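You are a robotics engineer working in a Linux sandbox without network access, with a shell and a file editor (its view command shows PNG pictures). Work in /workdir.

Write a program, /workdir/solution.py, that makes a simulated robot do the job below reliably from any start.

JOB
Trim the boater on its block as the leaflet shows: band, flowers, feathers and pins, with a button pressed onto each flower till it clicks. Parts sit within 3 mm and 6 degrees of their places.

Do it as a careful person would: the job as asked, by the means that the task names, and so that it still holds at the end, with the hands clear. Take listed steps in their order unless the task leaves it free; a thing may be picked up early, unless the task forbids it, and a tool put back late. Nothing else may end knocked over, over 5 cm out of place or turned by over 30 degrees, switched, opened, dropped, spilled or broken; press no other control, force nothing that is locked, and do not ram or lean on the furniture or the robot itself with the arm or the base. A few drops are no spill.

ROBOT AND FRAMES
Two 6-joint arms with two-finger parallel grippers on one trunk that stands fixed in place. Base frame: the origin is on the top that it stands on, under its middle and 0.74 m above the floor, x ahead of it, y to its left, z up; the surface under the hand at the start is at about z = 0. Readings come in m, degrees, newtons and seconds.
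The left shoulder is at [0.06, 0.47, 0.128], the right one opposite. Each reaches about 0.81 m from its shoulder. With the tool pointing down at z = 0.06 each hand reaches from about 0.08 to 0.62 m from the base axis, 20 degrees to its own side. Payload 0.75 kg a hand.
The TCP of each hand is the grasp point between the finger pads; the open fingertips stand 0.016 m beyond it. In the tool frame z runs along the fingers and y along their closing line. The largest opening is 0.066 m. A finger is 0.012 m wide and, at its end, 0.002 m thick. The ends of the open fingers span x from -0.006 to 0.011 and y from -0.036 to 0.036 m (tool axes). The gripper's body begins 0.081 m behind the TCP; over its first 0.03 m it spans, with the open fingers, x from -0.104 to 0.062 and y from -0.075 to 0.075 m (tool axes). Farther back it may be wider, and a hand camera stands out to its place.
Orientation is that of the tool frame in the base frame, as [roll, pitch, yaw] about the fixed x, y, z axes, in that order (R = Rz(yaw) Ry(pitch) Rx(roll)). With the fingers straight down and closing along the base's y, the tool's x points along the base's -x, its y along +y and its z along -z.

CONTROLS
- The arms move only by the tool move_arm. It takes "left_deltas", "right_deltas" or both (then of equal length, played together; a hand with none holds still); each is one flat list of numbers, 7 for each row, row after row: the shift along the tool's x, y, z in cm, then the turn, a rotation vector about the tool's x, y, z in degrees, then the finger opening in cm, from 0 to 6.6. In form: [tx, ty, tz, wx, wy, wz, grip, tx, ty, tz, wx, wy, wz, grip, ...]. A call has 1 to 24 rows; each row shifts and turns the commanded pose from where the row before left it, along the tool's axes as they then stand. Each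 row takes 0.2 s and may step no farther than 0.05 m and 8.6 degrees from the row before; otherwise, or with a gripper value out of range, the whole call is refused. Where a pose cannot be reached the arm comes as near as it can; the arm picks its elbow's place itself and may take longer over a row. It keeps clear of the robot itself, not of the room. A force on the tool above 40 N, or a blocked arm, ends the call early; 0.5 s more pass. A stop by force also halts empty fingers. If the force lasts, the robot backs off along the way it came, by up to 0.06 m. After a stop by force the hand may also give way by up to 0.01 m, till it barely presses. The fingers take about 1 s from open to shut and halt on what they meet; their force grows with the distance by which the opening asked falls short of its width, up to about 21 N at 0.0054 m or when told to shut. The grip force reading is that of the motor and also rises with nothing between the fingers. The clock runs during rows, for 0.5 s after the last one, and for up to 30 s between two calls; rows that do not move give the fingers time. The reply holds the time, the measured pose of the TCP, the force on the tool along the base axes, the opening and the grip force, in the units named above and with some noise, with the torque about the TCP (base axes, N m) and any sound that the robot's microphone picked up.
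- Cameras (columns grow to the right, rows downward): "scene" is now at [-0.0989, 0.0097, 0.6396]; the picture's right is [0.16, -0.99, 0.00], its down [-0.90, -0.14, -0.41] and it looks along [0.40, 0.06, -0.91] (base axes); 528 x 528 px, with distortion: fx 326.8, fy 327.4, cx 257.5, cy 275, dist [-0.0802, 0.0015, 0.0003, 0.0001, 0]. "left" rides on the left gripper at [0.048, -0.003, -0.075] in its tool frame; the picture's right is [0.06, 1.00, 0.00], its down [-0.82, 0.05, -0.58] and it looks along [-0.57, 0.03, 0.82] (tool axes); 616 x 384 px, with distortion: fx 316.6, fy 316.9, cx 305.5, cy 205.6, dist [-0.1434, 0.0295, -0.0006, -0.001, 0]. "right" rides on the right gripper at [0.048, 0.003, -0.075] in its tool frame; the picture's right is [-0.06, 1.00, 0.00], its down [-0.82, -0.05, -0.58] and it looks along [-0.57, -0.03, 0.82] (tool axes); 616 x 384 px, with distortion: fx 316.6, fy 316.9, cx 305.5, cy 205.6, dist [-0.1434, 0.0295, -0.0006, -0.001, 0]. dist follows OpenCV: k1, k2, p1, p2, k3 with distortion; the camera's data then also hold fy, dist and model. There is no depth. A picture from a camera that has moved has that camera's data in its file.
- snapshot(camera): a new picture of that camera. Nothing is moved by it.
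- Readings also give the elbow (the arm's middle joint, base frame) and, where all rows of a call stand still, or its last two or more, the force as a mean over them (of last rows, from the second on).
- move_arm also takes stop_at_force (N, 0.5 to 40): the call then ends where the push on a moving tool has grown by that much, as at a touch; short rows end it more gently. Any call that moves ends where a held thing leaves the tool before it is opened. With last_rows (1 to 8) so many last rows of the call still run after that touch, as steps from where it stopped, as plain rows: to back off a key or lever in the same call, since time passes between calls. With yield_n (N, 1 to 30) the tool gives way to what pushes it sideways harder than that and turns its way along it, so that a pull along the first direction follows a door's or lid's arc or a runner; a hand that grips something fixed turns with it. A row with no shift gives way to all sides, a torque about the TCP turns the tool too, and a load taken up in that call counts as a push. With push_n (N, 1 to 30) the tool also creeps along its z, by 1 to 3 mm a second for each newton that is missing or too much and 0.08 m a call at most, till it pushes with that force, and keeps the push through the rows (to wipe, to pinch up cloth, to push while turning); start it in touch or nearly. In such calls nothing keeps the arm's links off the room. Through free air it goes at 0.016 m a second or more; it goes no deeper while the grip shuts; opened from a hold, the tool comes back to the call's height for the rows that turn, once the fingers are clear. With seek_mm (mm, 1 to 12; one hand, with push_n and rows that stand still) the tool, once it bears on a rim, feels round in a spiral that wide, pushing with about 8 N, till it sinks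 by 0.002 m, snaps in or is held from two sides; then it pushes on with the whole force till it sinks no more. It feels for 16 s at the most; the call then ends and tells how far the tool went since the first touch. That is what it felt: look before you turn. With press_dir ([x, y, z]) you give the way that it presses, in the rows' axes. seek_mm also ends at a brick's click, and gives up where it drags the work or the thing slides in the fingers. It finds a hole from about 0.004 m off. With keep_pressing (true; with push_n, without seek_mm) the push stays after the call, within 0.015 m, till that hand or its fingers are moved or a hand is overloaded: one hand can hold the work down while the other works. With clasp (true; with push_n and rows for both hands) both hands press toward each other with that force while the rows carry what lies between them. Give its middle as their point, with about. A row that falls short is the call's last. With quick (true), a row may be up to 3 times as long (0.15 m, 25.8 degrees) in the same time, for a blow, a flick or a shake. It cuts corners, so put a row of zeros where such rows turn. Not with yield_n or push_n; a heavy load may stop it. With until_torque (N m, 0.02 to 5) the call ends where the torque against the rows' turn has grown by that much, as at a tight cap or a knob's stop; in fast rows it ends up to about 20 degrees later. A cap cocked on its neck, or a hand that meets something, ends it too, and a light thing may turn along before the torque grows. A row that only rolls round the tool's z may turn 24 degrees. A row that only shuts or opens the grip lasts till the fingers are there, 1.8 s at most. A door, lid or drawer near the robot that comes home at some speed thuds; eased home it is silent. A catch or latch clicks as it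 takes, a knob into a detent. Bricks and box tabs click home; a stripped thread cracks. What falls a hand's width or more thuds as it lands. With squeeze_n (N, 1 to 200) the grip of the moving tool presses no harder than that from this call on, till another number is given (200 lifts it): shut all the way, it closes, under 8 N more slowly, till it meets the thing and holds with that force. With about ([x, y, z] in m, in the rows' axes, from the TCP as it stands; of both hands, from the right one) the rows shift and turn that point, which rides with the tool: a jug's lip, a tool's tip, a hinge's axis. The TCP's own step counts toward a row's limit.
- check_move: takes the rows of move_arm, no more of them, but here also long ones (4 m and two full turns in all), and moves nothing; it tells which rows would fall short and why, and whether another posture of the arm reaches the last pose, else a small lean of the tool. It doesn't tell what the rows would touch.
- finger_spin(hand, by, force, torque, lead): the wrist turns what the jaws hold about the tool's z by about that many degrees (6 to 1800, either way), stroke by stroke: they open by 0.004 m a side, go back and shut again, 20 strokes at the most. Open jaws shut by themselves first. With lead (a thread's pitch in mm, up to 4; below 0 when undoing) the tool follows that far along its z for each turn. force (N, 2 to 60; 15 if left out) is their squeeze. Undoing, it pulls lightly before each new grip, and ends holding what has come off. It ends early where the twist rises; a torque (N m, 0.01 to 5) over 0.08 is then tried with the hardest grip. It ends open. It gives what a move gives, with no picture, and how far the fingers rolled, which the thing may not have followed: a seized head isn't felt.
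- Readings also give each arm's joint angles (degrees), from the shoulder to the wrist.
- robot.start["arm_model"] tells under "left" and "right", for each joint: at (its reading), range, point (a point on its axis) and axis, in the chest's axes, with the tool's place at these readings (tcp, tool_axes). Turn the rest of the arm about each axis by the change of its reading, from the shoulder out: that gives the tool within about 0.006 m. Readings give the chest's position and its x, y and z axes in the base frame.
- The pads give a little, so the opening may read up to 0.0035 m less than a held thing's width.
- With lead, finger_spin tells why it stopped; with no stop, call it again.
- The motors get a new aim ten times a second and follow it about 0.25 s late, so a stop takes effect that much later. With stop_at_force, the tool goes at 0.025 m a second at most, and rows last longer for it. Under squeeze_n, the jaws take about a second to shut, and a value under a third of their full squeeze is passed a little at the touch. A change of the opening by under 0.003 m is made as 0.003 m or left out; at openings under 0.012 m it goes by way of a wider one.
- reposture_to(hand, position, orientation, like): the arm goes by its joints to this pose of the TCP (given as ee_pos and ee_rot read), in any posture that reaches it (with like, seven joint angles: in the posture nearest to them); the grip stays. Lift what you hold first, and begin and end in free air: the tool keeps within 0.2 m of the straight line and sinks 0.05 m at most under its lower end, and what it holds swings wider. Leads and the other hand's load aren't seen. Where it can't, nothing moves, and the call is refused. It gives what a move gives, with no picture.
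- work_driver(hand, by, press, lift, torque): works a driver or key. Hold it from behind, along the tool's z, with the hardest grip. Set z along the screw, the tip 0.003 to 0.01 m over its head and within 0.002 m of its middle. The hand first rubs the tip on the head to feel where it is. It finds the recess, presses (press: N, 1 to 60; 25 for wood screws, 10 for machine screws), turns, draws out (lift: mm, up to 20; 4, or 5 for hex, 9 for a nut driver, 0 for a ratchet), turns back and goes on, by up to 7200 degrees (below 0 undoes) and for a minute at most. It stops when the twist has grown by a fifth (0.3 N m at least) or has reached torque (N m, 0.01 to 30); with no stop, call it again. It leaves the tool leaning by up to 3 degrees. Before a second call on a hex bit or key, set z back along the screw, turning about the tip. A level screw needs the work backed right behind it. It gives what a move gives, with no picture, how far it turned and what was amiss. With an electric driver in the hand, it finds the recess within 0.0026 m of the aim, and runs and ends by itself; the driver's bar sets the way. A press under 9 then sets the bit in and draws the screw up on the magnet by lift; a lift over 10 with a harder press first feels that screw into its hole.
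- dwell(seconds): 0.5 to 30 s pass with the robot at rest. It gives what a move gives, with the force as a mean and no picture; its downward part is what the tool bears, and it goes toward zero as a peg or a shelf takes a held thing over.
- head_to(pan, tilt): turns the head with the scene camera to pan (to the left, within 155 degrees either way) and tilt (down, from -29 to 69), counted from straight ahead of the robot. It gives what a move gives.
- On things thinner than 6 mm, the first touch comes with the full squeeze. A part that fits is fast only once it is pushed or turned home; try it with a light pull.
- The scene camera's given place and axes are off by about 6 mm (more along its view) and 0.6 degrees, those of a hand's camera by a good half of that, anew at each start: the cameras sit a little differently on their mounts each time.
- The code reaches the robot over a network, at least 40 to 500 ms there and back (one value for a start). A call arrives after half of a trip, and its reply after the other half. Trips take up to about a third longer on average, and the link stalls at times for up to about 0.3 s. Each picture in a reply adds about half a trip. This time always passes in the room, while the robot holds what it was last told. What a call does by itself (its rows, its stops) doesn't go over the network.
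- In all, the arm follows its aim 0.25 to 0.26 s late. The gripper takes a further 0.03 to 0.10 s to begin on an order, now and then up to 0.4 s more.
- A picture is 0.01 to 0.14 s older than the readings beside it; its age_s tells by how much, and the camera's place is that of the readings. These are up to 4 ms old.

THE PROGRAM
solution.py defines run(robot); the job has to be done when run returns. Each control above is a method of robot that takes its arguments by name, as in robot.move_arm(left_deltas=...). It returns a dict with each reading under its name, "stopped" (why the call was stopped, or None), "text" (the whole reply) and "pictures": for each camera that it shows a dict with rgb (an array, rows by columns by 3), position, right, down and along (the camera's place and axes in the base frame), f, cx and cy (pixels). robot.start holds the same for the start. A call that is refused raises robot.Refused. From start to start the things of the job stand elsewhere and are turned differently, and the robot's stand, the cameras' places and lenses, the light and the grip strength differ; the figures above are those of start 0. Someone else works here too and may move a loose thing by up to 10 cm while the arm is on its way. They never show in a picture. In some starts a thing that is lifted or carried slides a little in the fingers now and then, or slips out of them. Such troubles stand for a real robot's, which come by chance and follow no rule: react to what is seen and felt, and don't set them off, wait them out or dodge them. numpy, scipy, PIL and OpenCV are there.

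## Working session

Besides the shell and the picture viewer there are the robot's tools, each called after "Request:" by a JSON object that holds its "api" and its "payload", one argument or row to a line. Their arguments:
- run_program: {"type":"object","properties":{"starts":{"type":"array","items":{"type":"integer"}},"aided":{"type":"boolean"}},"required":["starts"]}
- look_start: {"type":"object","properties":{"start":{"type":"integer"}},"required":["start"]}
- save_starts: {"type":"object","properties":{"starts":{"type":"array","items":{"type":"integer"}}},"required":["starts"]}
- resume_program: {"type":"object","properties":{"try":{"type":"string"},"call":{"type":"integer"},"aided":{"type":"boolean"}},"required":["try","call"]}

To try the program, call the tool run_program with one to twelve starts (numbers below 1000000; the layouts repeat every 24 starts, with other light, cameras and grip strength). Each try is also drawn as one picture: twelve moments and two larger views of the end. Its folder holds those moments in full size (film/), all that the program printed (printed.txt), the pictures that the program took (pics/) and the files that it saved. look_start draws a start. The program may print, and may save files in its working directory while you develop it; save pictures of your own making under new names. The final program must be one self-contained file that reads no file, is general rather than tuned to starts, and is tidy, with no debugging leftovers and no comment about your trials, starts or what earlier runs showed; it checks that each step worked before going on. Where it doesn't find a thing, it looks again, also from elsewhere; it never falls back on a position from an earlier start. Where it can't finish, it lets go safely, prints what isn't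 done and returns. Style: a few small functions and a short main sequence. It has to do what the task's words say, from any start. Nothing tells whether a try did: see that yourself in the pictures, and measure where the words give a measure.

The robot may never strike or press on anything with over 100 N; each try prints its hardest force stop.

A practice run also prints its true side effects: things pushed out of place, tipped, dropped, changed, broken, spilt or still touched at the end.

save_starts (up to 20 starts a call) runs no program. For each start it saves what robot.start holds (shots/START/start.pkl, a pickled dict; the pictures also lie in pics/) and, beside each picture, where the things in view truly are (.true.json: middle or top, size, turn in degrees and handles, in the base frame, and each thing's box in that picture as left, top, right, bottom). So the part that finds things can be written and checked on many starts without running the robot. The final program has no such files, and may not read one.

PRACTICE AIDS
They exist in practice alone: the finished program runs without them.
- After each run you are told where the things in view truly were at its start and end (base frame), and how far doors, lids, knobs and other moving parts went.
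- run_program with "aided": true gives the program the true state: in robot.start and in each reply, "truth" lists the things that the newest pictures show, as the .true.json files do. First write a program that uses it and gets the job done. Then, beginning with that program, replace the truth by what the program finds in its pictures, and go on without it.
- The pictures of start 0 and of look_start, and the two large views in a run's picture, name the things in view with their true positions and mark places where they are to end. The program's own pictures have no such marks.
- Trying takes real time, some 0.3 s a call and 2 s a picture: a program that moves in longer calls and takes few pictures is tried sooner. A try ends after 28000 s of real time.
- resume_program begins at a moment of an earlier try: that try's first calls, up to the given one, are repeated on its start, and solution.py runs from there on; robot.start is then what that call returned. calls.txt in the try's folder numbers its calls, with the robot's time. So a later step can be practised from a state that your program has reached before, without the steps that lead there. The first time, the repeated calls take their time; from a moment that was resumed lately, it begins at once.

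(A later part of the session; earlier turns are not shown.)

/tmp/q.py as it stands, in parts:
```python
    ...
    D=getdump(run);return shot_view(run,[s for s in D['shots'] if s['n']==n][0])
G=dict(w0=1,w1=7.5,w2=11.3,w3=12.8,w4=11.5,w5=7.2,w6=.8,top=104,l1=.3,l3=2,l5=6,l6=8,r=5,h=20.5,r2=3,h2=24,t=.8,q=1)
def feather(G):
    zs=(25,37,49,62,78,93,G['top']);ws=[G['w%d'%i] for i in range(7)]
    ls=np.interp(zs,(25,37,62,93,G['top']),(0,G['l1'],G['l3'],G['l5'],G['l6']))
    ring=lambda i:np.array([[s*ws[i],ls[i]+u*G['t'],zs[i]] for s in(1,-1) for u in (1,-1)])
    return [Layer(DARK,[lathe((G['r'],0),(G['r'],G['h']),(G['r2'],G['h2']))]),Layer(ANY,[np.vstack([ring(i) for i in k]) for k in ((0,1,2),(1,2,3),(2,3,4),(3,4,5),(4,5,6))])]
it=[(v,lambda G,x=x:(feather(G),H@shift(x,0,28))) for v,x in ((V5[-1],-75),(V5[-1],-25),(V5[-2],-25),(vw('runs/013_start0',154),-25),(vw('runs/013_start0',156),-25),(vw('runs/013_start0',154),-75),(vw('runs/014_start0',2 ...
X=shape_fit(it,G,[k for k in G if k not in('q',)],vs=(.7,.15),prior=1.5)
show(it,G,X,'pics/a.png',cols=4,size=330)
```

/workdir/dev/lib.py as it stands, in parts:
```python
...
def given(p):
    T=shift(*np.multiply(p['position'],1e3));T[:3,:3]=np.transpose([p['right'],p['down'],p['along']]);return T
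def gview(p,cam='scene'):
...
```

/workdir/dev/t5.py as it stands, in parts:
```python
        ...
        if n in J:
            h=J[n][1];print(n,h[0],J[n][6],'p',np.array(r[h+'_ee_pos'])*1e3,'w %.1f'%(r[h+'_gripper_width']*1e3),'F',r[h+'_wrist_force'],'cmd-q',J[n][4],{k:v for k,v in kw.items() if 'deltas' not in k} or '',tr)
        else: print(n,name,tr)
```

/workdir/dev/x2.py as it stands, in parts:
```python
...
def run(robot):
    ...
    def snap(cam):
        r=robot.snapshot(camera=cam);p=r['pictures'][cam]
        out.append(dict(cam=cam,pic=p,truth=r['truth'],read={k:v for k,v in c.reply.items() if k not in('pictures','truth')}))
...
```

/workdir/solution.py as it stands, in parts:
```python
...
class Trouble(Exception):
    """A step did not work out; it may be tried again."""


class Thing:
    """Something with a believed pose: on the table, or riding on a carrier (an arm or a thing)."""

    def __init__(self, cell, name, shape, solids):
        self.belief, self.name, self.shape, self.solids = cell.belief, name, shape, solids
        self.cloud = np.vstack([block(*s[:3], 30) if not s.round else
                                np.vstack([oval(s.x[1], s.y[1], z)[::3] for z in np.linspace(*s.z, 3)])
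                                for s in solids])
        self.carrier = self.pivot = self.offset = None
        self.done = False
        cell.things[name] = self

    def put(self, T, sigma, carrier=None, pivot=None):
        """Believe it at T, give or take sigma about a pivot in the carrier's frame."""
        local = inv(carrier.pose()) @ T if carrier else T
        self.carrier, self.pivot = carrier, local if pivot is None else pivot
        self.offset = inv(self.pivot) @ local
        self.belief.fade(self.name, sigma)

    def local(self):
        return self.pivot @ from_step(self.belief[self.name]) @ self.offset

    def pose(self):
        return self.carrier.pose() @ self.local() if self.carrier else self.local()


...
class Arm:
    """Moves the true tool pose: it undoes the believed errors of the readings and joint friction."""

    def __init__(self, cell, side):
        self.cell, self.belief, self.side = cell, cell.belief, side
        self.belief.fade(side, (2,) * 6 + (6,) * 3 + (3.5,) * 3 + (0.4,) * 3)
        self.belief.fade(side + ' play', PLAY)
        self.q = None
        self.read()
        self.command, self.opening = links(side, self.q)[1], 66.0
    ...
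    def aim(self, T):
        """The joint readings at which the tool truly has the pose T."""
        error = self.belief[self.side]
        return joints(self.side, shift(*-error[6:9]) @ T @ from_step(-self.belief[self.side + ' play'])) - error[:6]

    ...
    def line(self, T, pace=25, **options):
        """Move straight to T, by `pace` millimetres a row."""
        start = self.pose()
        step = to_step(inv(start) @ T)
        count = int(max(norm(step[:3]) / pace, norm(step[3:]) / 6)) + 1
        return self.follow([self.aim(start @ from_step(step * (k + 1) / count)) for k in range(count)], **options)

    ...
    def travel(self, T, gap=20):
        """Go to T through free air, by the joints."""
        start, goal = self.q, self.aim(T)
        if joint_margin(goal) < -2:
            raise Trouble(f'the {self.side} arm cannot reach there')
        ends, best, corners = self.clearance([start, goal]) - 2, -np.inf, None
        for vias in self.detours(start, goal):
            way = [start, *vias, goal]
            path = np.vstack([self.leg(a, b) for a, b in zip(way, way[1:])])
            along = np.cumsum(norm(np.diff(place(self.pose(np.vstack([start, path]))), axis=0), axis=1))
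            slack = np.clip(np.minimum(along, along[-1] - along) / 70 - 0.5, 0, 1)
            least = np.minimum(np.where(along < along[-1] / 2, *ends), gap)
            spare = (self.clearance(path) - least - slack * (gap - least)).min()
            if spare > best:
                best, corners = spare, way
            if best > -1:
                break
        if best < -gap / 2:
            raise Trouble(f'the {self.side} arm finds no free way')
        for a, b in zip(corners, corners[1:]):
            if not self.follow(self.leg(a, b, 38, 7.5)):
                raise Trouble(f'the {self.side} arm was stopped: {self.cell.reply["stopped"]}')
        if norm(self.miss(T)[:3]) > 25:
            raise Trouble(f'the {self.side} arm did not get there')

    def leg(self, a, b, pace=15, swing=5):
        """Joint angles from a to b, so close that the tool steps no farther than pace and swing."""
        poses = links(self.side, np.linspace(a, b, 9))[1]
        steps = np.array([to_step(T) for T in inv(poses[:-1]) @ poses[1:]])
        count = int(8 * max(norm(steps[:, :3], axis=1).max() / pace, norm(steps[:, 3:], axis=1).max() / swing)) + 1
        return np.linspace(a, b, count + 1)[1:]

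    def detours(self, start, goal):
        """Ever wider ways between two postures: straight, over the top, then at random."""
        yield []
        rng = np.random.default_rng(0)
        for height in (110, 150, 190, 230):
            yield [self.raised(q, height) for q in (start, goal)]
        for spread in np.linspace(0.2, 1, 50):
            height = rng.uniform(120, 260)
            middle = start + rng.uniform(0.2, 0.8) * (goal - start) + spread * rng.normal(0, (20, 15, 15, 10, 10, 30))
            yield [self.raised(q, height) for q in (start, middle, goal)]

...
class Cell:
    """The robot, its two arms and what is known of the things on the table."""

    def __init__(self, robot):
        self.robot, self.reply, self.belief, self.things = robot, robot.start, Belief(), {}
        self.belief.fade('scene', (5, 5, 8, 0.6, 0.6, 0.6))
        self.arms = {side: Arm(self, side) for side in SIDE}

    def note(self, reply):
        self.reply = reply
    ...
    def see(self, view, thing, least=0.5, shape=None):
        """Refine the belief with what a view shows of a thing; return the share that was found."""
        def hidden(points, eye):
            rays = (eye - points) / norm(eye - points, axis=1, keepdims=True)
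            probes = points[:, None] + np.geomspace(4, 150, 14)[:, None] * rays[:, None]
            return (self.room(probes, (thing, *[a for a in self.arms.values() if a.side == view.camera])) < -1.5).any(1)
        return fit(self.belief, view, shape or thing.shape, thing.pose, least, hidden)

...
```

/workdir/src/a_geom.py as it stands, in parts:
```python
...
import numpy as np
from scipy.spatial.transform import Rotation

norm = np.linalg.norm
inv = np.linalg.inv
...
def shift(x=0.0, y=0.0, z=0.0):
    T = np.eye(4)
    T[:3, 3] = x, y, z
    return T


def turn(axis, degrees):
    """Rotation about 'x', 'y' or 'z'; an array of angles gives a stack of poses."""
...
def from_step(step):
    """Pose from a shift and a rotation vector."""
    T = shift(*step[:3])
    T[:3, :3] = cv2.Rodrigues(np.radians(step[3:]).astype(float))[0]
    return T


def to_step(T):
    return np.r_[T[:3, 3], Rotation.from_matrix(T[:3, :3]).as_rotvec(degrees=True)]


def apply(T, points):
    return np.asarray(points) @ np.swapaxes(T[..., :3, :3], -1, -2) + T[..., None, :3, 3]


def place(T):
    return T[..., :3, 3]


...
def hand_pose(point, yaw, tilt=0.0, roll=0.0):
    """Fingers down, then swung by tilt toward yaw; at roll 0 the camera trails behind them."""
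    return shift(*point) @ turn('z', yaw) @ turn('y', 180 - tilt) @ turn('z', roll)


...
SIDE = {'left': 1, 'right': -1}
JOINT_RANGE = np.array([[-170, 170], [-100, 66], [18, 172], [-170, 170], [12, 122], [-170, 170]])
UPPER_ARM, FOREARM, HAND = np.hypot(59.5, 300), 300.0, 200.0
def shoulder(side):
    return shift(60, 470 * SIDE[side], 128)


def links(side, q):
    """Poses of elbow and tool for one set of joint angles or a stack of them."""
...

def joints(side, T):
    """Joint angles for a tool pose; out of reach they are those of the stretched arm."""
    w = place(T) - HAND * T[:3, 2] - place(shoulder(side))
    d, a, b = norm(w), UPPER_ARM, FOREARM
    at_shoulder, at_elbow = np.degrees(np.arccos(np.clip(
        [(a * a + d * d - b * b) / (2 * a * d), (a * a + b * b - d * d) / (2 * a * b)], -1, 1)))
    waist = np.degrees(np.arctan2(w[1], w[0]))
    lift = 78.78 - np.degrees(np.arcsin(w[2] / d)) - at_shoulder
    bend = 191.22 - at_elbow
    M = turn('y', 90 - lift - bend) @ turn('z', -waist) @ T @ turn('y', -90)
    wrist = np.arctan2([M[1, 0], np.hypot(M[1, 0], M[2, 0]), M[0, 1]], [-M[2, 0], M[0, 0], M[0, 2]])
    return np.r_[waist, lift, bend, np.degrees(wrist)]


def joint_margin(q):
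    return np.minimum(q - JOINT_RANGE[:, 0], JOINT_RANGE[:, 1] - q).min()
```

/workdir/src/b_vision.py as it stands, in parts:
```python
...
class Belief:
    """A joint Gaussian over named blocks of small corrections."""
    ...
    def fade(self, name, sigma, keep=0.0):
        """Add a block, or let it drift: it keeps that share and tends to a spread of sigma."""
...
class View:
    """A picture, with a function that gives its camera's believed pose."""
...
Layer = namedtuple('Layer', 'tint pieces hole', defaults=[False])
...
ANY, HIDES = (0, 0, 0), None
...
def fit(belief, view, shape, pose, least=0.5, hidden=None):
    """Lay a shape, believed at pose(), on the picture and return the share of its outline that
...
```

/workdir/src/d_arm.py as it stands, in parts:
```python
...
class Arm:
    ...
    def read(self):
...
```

View /workdir/pics/a.png

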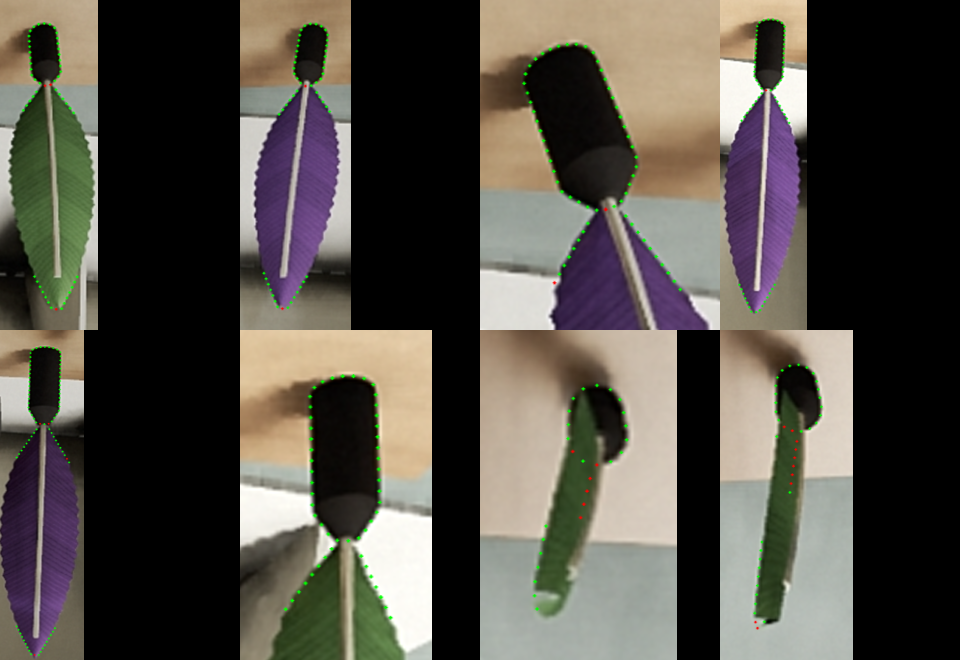

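```bash
cd /workdir && python3 - <<'E'
s=open('/tmp/q.py').read()
s=s.replace("((0,1,2),(1,2,3),(2,3,4),(3,4,5),(4,5,6))","((0,1,2,3),(3,4,5,6))").replace("t=.8,q=1","t=1,q=2").replace("r=5,h=20.5,r2=3,h2=24","r=5.1,h=19.8,r2=2.5,h2=24.2")
s=s.replace("for s in(1,-1) for u in (1,-1)])","for s in(1,-1) for u in (1,-1)]+[[0,ls[i]-G['q']*(i<6),zs[i]]])").replace("not in('q',)","not in('r','h','r2','h2')").replace("l1=.3,l3=2","l1=.3,l3=2.5").replace("(0,G['l1'],","(0,G['l1'],").replace("prior=1.5","prior=.7")
open('/tmp/q.py','w').write(s)
E
python3 /tmp/q.py
```

```text
w0=1.02(0.09) w1=9.00(0.07) w2=12.26(0.06) w3=13.10(0.06) w4=11.09(0.07) w5=6.74(0.08) w6=1.59(0.10) top=103.40(0.19) l1=3.22(0.14) l3=2.92(0.12) l5=6.10(0.14) l6=7.47(0.15) t=0.32(0.06) q=1.51(0.15) | med 0.25
```

View /workdir/pics/a.png

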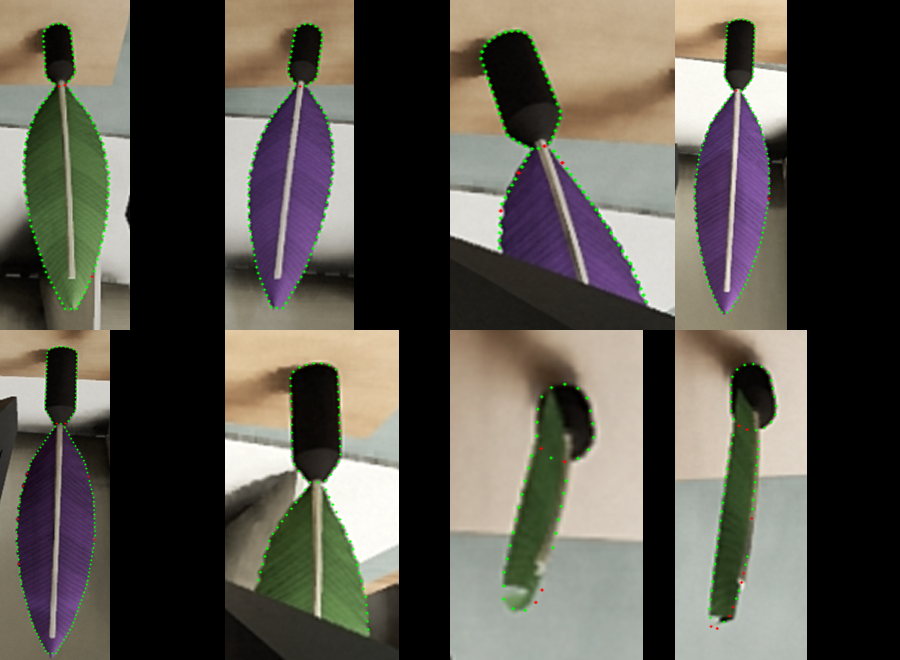

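```bash
cd /workdir && cp -r src /tmp/src_old && python3 - <<'E'
p='src/a_geom.py';s=open(p).read()
a=s.index("def joints(");b=s.index("def joint_margin")
s=s[:a]+'''def joints(side, T):
    """Joint angles for one tool pose or a stack; out of reach they are those of the stretched arm."""
    w = place(T) - HAND * T[..., :3, 2] - place(shoulder(side))
    d, a, b = norm(w, axis=-1), UPPER_ARM, FOREARM
    at_shoulder, at_elbow = np.degrees(np.arccos(np.clip(
        [(a * a + d * d - b * b) / (2 * a * d), (a * a + b * b - d * d) / (2 * a * b)], -1, 1)))
    waist = np.degrees(np.arctan2(w[..., 1], w[..., 0]))
    lift = 78.78 - np.degrees(np.arcsin(w[..., 2] / d)) - at_shoulder
    bend = 191.22 - at_elbow
    M = np.moveaxis(turn('y', 90 - lift - bend) @ turn('z', -waist) @ T @ turn('y', -90), (-2, -1), (0, 1))
    wrist = np.arctan2([M[1, 0], np.hypot(M[1, 0], M[2, 0]), M[0, 1]], [-M[2, 0], M[0, 0], M[0, 2]])
    return np.stack([waist, lift, bend, *np.degrees(wrist)], -1)


def joint_margin(q):
    return np.minimum(q - JOINT_RANGE[:, 0], JOINT_RANGE[:, 1] - q).min(-1)


'''
s=s.replace("from scipy.spatial.transform import Rotation","from scipy.spatial import ConvexHull\nfrom scipy.spatial.transform import Rotation")
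open(p,'w').write(s)
E
cat > src/c_shapes.py <<'E'
# ---------------------------------------------------------------- shapes

def oval(a, b, z, x=0.0, y=0.0):
    t = np.linspace(0, 2 * np.pi, int(10 * np.sqrt(max(a, b))) + 4, endpoint=False)
    return np.c_[x + a * np.cos(t), y + b * np.sin(t), np.full(len(t), z)]


def drum(a, b, bottom, top):
    return np.vstack([oval(a, b, bottom), oval(a, b, top)])


def lathe(*profile, x=0.0, y=0.0):
    """A round piece from pairs of radius and height."""
    return np.vstack([oval(r, r, z, x, y) for r, z in profile])


def block(x, y, z, pitch=1e3):
    """A grid of points that fills the box with these ranges."""
    axes = [np.linspace(a, b, int(abs(b - a) / pitch) + 2) for a, b in (x, y, z)]
    return np.unique(np.stack(np.meshgrid(*axes), -1).reshape(-1, 3), axis=0)


def petals(at, radius, turned, *heights):
    angles = np.radians(np.arange(0, 360, 60) + turned)
    return [oval(0.85 * at, 0.85 * at, heights[0])] + [
        lathe(*((radius, z) for z in heights), x=at * np.cos(a), y=at * np.sin(a)) for a in angles]


def vane(*stations):
    """A stretch of a feather from half width, lean and height; its quill stands out behind."""
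    return np.array([point for w, y, z in stations for point in ((w, y, z), (-w, y, z), (0, y - 0.8 - w / 9, z))])


def squashed(shape, direction, ratio):
    S = np.eye(3) + (ratio - 1) * np.outer(direction, direction)
    return [layer._replace(pieces=[piece @ S for piece in layer.pieces]) for layer in shape]


class Solid:
    """A convex obstacle, the hull of some points."""

    def __init__(self, points):
        faces = np.unique(ConvexHull(points).equations[:, :3].round(1), axis=0)
        normals = np.vstack([faces, np.delete(block((-1, 1), (-1, 1), (-1, 1), 2), 13, 0)])
        self.points, self.normals = points, normals / norm(normals, axis=1, keepdims=True)
        self.offsets = (points @ self.normals.T).max(0)
        self.middle = (points.min(0) + points.max(0)) / 2
        self.radius = norm(points - self.middle, axis=1).max()

    def distance(self, points):
        return (points @ self.normals.T - self.offsets).max(-1)


def solids(*clouds):
    return [Solid(cloud) for cloud in clouds]


BRIGHT, DARK, NOT_BLUE = (1 / 3,) * 3, (-1 / 3,) * 3, (0, 0, -1)

# The hat's frame lies on the table, x away from the robot. Each flower's colour names its peg.
BRIM_TOP, PEG_TOP, CROWN_TOP = 25.0, 44.3, 88.0
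PEGS = {'red': (-60.6, 88.3), 'yellow': (-95.7, 34.2), 'pink': (-95.7, -34.2), 'blue': (-60.6, -88.3)}
CROWN = np.vstack([oval(70, 80, BRIM_TOP), oval(68, 78, 82), oval(65, 75, CROWN_TOP)])
HAT_SOLIDS = solids(drum(127, 137, 21, BRIM_TOP - 1), drum(115, 125, 0, 21), CROWN,
                    *(lathe((3, BRIM_TOP), (3, PEG_TOP), x=x, y=y) for x, y in PEGS.values()))

# The band's x points at its bow. Pins and feathers have their origin where they rest on a rim.
BAND_TOP = 26.0
BOW_TUBES, PLAIN_TUBES = ([(x, y, BAND_TOP) for y in (19, -19)] for x in (95.1, -95.1))
BOW, LUGS = block((82, 108), (-33, 33), (0, BAND_TOP)), block((-101, -82), (-25, 25), (0, BAND_TOP))
BAND = [Layer(DARK, [oval(3.75, 3.75, z, x, y) for x, y, z in BOW_TUBES + PLAIN_TUBES]),
        Layer(ANY, [oval(5.6, 5.6, z, x, y) for x, y, z in BOW_TUBES + PLAIN_TUBES]),
        Layer(HIDES, [BOW, LUGS]),
        Layer(BRIGHT, [oval(81.9, 71.8, 25.3), oval(81.9, 71.8, 0)], hole=True),
        Layer(DARK, [drum(84.8, 74.6, 0, 25.3)])]
FLOWER_TOP, BUTTON_TOP = 11.0, 14.0
FLOWER = [Layer(DARK, [oval(3.1, 3.1, FLOWER_TOP)]), Layer(ANY, petals(10.2, 5.6, 0, FLOWER_TOP)),
          Layer(ANY, petals(13.7, 8, 30, 8.1)), Layer(ANY, petals(14.8, 8.6, 0, 4, 0))]
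BUTTON = [Layer(NOT_BLUE, [lathe((8.3, 0), (9, 2), (9, 8), (8, 11.5), (4, 13.5), (0.5, BUTTON_TOP))])]
SHAFT_LENGTH = 21.0
SHAFT = lathe((1, -SHAFT_LENGTH), (2, -18), (2, 0))
PEARL = lathe(*((7.4 * np.cos(t), 33.2 + 8.4 * np.sin(t)) for t in np.linspace(-1.4, 1.4, 11)))
PIN = [Layer(ANY, [PEARL]), Layer(NOT_BLUE, [lathe((2.9, 0), (2.9, 28)), lathe((4.9, 0), (4.9, 2.6))]),
       Layer(ANY, [SHAFT])]
FERRULE = lathe((5.1, 0), (5.1, 19.8), (2.5, 24.2))
VANE = [vane((1, 0.3, 25), (9, 2, 37), (12.3, 2.6, 49), (13.1, 3.3, 62)),
        vane((13.1, 3.3, 62), (11.1, 4.7, 78), (6.7, 6.2, 93), (1.4, 7.5, 103.5))]
FEATHER = [Layer(DARK, [FERRULE]), Layer(ANY, VANE), Layer(ANY, [SHAFT])]

# The holder's x points from its feathers to its pins.
HOLDER_TOP = 28.0
HOLES = {'green feather': -75, 'purple feather': -25, 'first pin': 25, 'second pin': 75}
HOLDER_BLOCK = block((-100, 100), (-25, 25), (0, HOLDER_TOP))
HOLDER = [Layer(ANY, [HOLDER_BLOCK])]

# A leaflet stands on an easel, whose frame lies at the board's foot; the board leans toward x.
EASEL_WIDTH, EASEL_DEPTH = 420.0, 193.0
BOARD = apply(turn('y', 30), block((-2, 2), (-210, 210), (0, 306)))
FOOT = block((0, EASEL_DEPTH), (-210, 210), (0, 3))
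RIBS = [np.array([[x, y + dy, z] for x, z in ((0, 0), (185, 0), (110, 190)) for dy in (-4, 4)]) for y in (-127, 127)]
EASEL = [Layer(ANY, [BOARD, FOOT])]
EASEL_SOLIDS = solids(BOARD, FOOT, *RIBS)


def hat_shape(bare_pegs):
    pegs = [lathe((2.4, BRIM_TOP), (2.4, PEG_TOP - 2.4), (1.7, PEG_TOP - 0.7), (0.3, PEG_TOP), x=x, y=y)
            for x, y in bare_pegs]
    return [Layer(HIDES, [CROWN]), Layer(NOT_BLUE, pegs), Layer((1, 0, 0), [oval(125.1, 135, BRIM_TOP)])]


# The gripper in the tool's frame. A finger's y counts outward from its pad.
PADS = shift(3, 0, 10)
FINGER_TIP = np.array([[13.9, 16.7, -16], [8.14, 0.13, 16.4], [-1.85, -0.12, 15.3], [-13.4, 3.1, -16]])
FINGER_ROOT = np.array([FINGER_TIP[0], FINGER_TIP[3], [14, 0, -16], [18, 24, -30], [25, 26, -60],
                        [25, 0, -60], [-24, 3, -45]])
FINGER_SLICES = [block((np.interp(z, (-80, -16, 16), (-25, -13.5, -2.5)), np.interp(z, (-80, -16, 16), (25, 14, 8.5))),
                       (0, np.interp(z, (-80, -30, -16, 16), (26, 24, 17, 2))), (z, z), 14)
                 for z in (16, 8, 0, -8, -16, -28, -42, -58, -74)]
FINGER = np.vstack(FINGER_SLICES)
HOUSING = [block((-32, 32), (-75, 75), (-111, -81), 26), block((-104, -32), (-38, 38), (-140, -96), 26),
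           block((35, 64), (-22, 22), (-110, -66), 23), block((-35, 35), (-35, 35), (-230, -140), 46)]
FINGER_SOLIDS, HAND_SOLIDS = solids(np.vstack(FINGER_SLICES[:5]), np.vstack(FINGER_SLICES[4:])), solids(*HOUSING)
ARM_SOLIDS = solids(block((-40, 340), (-40, 40), (-40, 40)), block((-100, 30), (-40, 40), (-300, 40)))
STAND_SOLIDS = solids(drum(48, 48, 0, 30), block((-28, 28), (-28, 28), (0, 700)), block((-130, 0), (-30, 30), (500, 700)), *(
    piece + [60, y, 0] for y in (470, -470) for piece in (drum(100, 100, 0, 22), drum(55, 55, 0, 190))))


def finger_frames(width):
    return [np.diag([1.0, sign, 1, 1]) @ shift(0, width / 2) for sign in (1, -1)]


def both_fingers(points, width):
    return [apply(T, points) for T in finger_frames(width)]


def finger_shape(width):
    return [Layer(HIDES, both_fingers(FINGER_ROOT, width)), Layer(DARK, both_fingers(FINGER_TIP, width))]


E
cat > src/d_arm.py <<'E'
# ---------------------------------------------------------------- things and arms

class Trouble(Exception):
    """A step did not work out; it may be tried again."""


FAR = 60.0


def gaps_to(bodies, points):
    """Distance, up to FAR, from points to the nearest of these pairs of pose and solids."""
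    flat = points.reshape(-1, 3)
    gaps, squares = np.full(len(flat), FAR), (flat * flat).sum(1)
    for T, pieces in bodies:
        for solid in pieces:
            middle = apply(T, [solid.middle])[0]
            near = np.flatnonzero(squares - flat @ (2 * middle) < (solid.radius + FAR) ** 2 - middle @ middle)
            if len(near):
                gaps[near] = np.minimum(gaps[near], solid.distance(apply(inv(T), flat[near])))
    return gaps.reshape(points.shape[:-1])


def hand_bodies(T, width):
    return [(T, HAND_SOLIDS)] + [(T @ F, FINGER_SOLIDS) for F in finger_frames(width)]


def hand_points(width):
    return np.vstack(HOUSING + both_fingers(FINGER, width))


class Thing:
    """Something with a believed pose: on the table, or riding on a carrier (an arm or a thing)."""

    def __init__(self, cell, name, shape, pieces):
        self.belief, self.name, self.shape, self.solids = cell.belief, name, shape, pieces
        self.cloud = np.vstack([s.points[::1 + len(s.points) // 40] for s in pieces])
        self.carrier = self.pivot = self.offset = None
        cell.things[name] = self

    def put(self, T, sigma, carrier=None, pivot=None):
        """Believe it at T, give or take sigma about a pivot in the carrier's frame."""
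        local = inv(carrier.pose()) @ T if carrier else T
        self.carrier, self.pivot = carrier, local if pivot is None else pivot
        self.offset = inv(self.pivot) @ local
        self.belief.fade(self.name, sigma)

    def forget(self):
        self.carrier = self.pivot = None

    def located(self):
        return self.pivot is not None and (not isinstance(self.carrier, Thing) or self.carrier.located())

    def local(self):
        return self.pivot @ from_step(self.belief[self.name]) @ self.offset

    def pose(self):
        return self.carrier.pose() @ self.local() if self.carrier else self.local()

    def look(self):
        """Its shape as it shows now."""
        return self.shape


FRICTION = np.array([0.08, 0.65, 0.38, 0.1, 0.1, 0.1])      # how far each joint trails its command
STIFFNESS = np.array([43, 280, 230, 10, 37, 10]) * 17.45    # N mm per degree
PLAY = (0.5,) * 3 + (0.1,) * 3                              # what the model of an arm's errors leaves over


class Arm:
    """Moves the true tool pose: it undoes the believed errors of the readings and joint friction."""

    def __init__(self, cell, side):
        self.cell, self.belief, self.side = cell, cell.belief, side
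        self.belief.fade(side, (2,) * 6 + (6,) * 3 + (3.5,) * 3 + (0.4,) * 3)
        self.belief.fade(side + ' play', PLAY)
        self.q = None
        self.read()
        self.command, self.opening = links(side, self.q)[1], 66.0
        self.drag, self.sag = np.zeros(6), np.zeros(6)

    def read(self):
        reply = self.cell.reply
        T = shift(*np.multiply(reply[self.side + '_ee_pos'], 1000))
        T[:3, :3] = Rotation.from_euler('xyz', reply[self.side + '_ee_rot'], degrees=True).as_matrix()
        q = joints(self.side, T)
        if self.q is not None:
            self.belief.fade(self.side + ' play', PLAY, np.exp(-norm(q - self.q) / 40))
        self.q, self.width = q, 1000 * reply[self.side + '_gripper_width']

    def pose(self, q=None):
        error = self.belief[self.side]
        tool = links(self.side, (self.q if q is None else q) + error[:6])[1]
        return shift(*error[6:9]) @ tool @ from_step(self.belief[self.side + ' play'])

    def aim(self, T):
        """The joint readings at which the tool truly has the pose T."""
        error = self.belief[self.side]
        return joints(self.side, shift(*-error[6:9]) @ T @ from_step(-self.belief[self.side + ' play'])) - error[:6]

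    def mount(self):
        s = SIDE[self.side]
        return (shift(48, -3 * s, -74.7) @ turn('z', 90 - 3.45 * s) @ turn('x', -35.1)
                @ from_step(self.belief[self.side][9:]))

    def other(self):
        return next(arm for arm in self.cell.arms if arm is not self)

    def load(self):
        return next((t for t in self.cell.things.values() if t.carrier is self), None)

    def bodies(self):
        return hand_bodies(self.pose(), self.width) + [(links(self.side, self.q)[0], ARM_SOLIDS)]

    def snapshot(self):
        picture = self.cell.robot.snapshot(camera=self.side)['pictures'][self.side]
        fingers = both_fingers(FINGER_TIP, self.width) + both_fingers(FINGER_ROOT, self.width)
        return View(self, picture, lambda: self.pose() @ self.mount(), [apply(inv(self.mount()), p) for p in fingers])

    def send(self, poses, **options):
        """Command these poses, in rows that the robot accepts."""
        rows = []
        for T in poses:
            whole = to_step(inv(self.command) @ T)
            for left in range(int(max(norm(whole[:3]) / 48, norm(whole[3:]) / 8.3)) + 1, 0, -1):
                step = to_step(inv(self.command) @ T) / left
                self.command = self.command @ from_step(step)
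                rows.append([*step[:3] / 10, *step[3:], self.opening / 10])
        for first in range(0, len(rows), 24):
            deltas = [float(v) for row in rows[first:first + 24] for v in row]
            self.cell.note(self.cell.robot.move_arm(**{self.side + '_deltas': deltas}, **options))
            if self.cell.reply['stopped']:
                self.command, self.drag, self.sag = links(self.side, self.q)[1], np.zeros(6), np.zeros(6)
                raise Trouble(f'the {self.side} arm was stopped: {self.cell.reply["stopped"]}')

    def follow(self, path, push=None, rest=2):
        """Take the joints along a path. In free air, learn from where they come to rest; in touch,
        bear down with `push` newtons."""
        poses, before = [], self.q
        tips = place(self.pose(self.q + np.vstack([np.zeros(6), np.eye(6)])) @ PADS)
        strain = (push or 0) * np.degrees(tips[0, 2] - tips[1:, 2]) / STIFFNESS
        for q in path:
            self.drag = np.clip(self.drag + (q - before) / 0.2, -1, 1)
            poses.append(links(self.side, q + self.sag + self.drag * FRICTION + strain)[1])
            before = q
        self.send(poses + poses[-1:] * rest)
        if push is None:
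            self.sag = np.clip(self.sag + before - self.q, -3, 3)

    def line(self, T, pace=10, **options):
        """Move straight to T, by `pace` millimetres a row."""
        start = self.pose()
        step = to_step(inv(start) @ T)
        count = int(max(norm(step[:3]) / pace, norm(step[3:]) / 4)) + 1
        self.follow([self.aim(start @ from_step(step * (k + 1) / count)) for k in range(count)], **options)

    def descend(self, T, tip=place(PADS), within=0.6, along=(0, 0, -1), stride=20):
        """Come to T along a downward direction, with the point `tip` of the tool on course, and
        return the height that is left if something resists. The heavy joints stick, so they only
        ever sink, and the last corrections are left to the wrist."""
        goal, along, owed, sag = apply(T, [tip])[0], np.divide(along, -along[2]), 0.0, self.sag
        for _ in range(45):
            now = self.pose()
            at, wrist = apply(now, [tip, (0, 0, -HAND)])
            height = at[2] - goal[2]
            aside = norm(goal - max(height, 0) * along - at - [0, 0, min(height, 0) * -1])
            if height < 0.8 and aside < within:
                break
            drop = np.clip(height if height < 3.5 else height / 2, 0, stride)
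            course = goal - max(height - drop, 0) * along
            if aside > 4 or height > 9 and stride > 9:
                self.line(shift(*course - goal) @ T, 8)
            else:
                sink = drop * along
                error = course - at - sink
                swing = 0.85 * np.degrees([-error[1], error[0], 0]) / min((at - wrist)[2], -100)
                self.line(shift(*wrist + sink) @ from_step(np.r_[0, 0, 0, swing]) @ shift(*-wrist) @ now, 3)
            owed = max(0, owed + drop + apply(self.pose(), [tip])[0, 2] - at[2])
            within += 0.1 * (height < 0.8)
            if owed > 6:
                self.sag = sag
                self.line(self.pose(), push=0)
                break
        return apply(self.pose(), [tip])[0, 2] - goal[2]

    def grip(self, opening, **options):
        self.opening = float(np.clip(opening, 0, 66))
        self.send([self.command] * 5, **options)

    def gaps(self, path, bodies, width, load=()):
        """For each set of joint angles, the gaps between the arm's points and these bodies. The
        fingers and their load may come closer to the table than the housing."""
        points = apply(self.pose(path), np.vstack([hand_points(width), *load]))
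        table = points[..., 2] + np.where(np.arange(points.shape[1]) < sum(map(len, HOUSING)), 0, 15)
        forearm = apply(links(self.side, path)[0], [[x, 0, 0] for x in range(0, 301, 50)])
        return np.hstack([np.minimum(gaps_to(bodies, points), table), (gaps_to(bodies, forearm) - 42) * 2])

    def travel(self, T, gap=20):
        """Go to T through free air, by the joints."""
        held = self.load()
        bodies, load = self.cell.bodies(self, held), [apply(held.local(), held.cloud)] if held else []

        def clearance(path):
            return self.gaps(path, bodies, max(self.width, self.opening), load).min(1)

        start, goal = self.q, self.aim(T)
        ends, best, corners = clearance(np.array([start, goal])) - 2, -np.inf, None
        if joint_margin(goal) < -3 or ends[1] < -6:
            raise Trouble(f'the {self.side} arm cannot get there')
        for vias in self.detours(start, goal):
            way = [start, *vias, goal]
            path = np.vstack([self.leg(a, b) for a, b in zip(way, way[1:])])
            along = np.cumsum(norm(np.diff(place(self.pose(np.vstack([start, path]))), axis=0), axis=1))
            slack = np.clip(np.minimum(along, along[-1] - along) / 70 - 0.5, 0, 1)
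            least = np.minimum(np.interp(along, (0, along[-1]), ends) if along[-1] < 70 else
                               np.where(along < along[-1] / 2, *ends), gap)
            spare = (clearance(path) - least - slack * (gap - least)).min()
            if spare > best:
                best, corners = spare, way
            if best > -1:
                break
        if best < -gap / 2:
            raise Trouble(f'the {self.side} arm finds no free way')
        for a, b in zip(corners, corners[1:]):
            path = np.vstack([a, self.leg(a, b, 32, 7)])
            self.follow([*path[1:-1], *(b + share * (path[-2] - b) for share in (0.4, 0.12, 0))], rest=3)
        if norm(place(T - self.pose())) > 20:
            raise Trouble(f'the {self.side} arm did not get there')

    def leg(self, a, b, pace=15, swing=5):
        """Joint angles from a to b, so close that the tool steps no farther than pace and swing."""
        poses = links(self.side, np.linspace(a, b, 9))[1]
        steps = np.array([to_step(T) for T in inv(poses[:-1]) @ poses[1:]])
        count = int(8 * max(norm(steps[:, :3], axis=1).max() / pace, norm(steps[:, 3:], axis=1).max() / swing)) + 1
        return np.linspace(a, b, count + 1)[1:]

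    def detours(self, start, goal):
        """Ever wider ways between two postures: straight, over the top, then at random."""
        yield []
        rng = np.random.default_rng(0)
        for height in (110, 150, 190, 230):
            yield [self.raised(q, height) for q in (start, goal)]
        for spread in np.linspace(0.2, 1, 60):
            height, back = rng.uniform(100, 260), rng.uniform(0, 0.25) * spread
            middle = start + rng.uniform(0.2, 0.8) * (goal - start) + spread * rng.normal(0, (20, 15, 15, 10, 10, 30))
            yield [self.raised(q, height, back) for q in (start, middle, goal)]

    def raised(self, q, height, back=0.0):
        """A posture with the tool at least that high, drawn in by a share `back` or as the reach demands."""
        T = self.pose(q)
        T[2, 3] = max(T[2, 3], height)
        inward = (place(shoulder(self.side)) - place(T)) * [1, 1, 0]
        options = [self.aim(shift(*share * inward) @ T) for share in back + np.arange(0, 0.4, 0.04)]
        best = next((o for o in options if o[2] > 25), options[-1])
        best[3:] += 360 * np.round((q - best)[3:] / 360)
        return np.clip(best, *JOINT_RANGE.T)

    def park(self):
        home = hand_pose((200, 490 * SIDE[self.side], 260), 0)
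        if norm(place(home - self.pose())) > 30:
            self.travel(home)


class Cell:
    """The robot, its two arms and what is known of the things on the table."""

    def __init__(self, robot):
        self.robot, self.reply, self.belief, self.things = robot, robot.start, Belief(), {}
        self.belief.fade('scene', (5, 5, 8, 0.6, 0.6, 0.6))
        self.arms = [Arm(self, side) for side in SIDE]
        self.clutter = []

    def __getitem__(self, name):
        return self.things[name]

    def note(self, reply):
        self.reply = reply
        for arm in self.arms:
            arm.read()

    def bodies(self, *skip):
        """Poses and solids of the stand, the things and the arms."""
        return ([(np.eye(4), STAND_SOLIDS)]
                + [(t.pose(), t.solids) for t in self.things.values() if t.located() and t not in skip]
                + [body for arm in self.arms if arm not in skip for body in arm.bodies()])

    def snapshot(self, pan=0, tilt=60):
        """A picture from the head, with both arms out of the way."""
        for arm in self.arms:
            arm.park()
        if norm(np.subtract(self.reply['head pan, tilt'], (pan, tilt))) > 1:
            self.note(self.robot.head_to(pan=pan, tilt=tilt))
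        return self.head_view(self.robot.snapshot(camera='scene')['pictures']['scene'])

    def head_view(self, picture):
        T = shift(*np.multiply(picture['position'], 1000))
        T[:3, :3] = np.transpose([picture['right'], picture['down'], picture['along']])
        return View(None, picture, lambda: T @ from_step(self.belief['scene']))

    def see(self, view, thing, least=0.5):
        """Refine the belief with what a view shows of a thing; return the share that was found."""
        bodies = self.bodies(thing, view.camera)

        def hidden(points, eye):
            rays = (eye - points) / norm(eye - points, axis=1, keepdims=True)
            steps = np.r_[2:30:2, 30:160:6][:, None]
            return (gaps_to(bodies, points[:, None] + steps * rays[:, None]) < -0.7).any(1)

        return fit(self.belief, view, thing.look(), thing.pose, least, hidden)

    def match(self, view, thing, guesses, sigma, least=0.5, carrier=None):
        """Put a thing at the guessed pose from which it fits the view best; return the share found."""
        before, shares = (self.belief.mean.copy(), self.belief.cov.copy()), []
        for T in guesses if len(guesses) > 1 else ():
            thing.put(T, sigma, carrier)
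            shares.append(self.see(view, thing, 2))
        thing.put(guesses[np.argmax(shares or [0])], sigma, carrier)
        return self.see(view, thing, least)


E
sed -i '/^        before, shares = /c\        shares = []' src/d_arm.py
python3 - <<'E'
p='/workdir/src/d_arm.py';s=open(p).read()
s=s.replace("aside = norm(goal - max(height, 0) * along - at - [0, 0, min(height, 0) * -1])","aside = norm((goal - max(height, 0) * along - at)[:2])")
open(p,'w').write(s)
E
```

```text
(no output)
```

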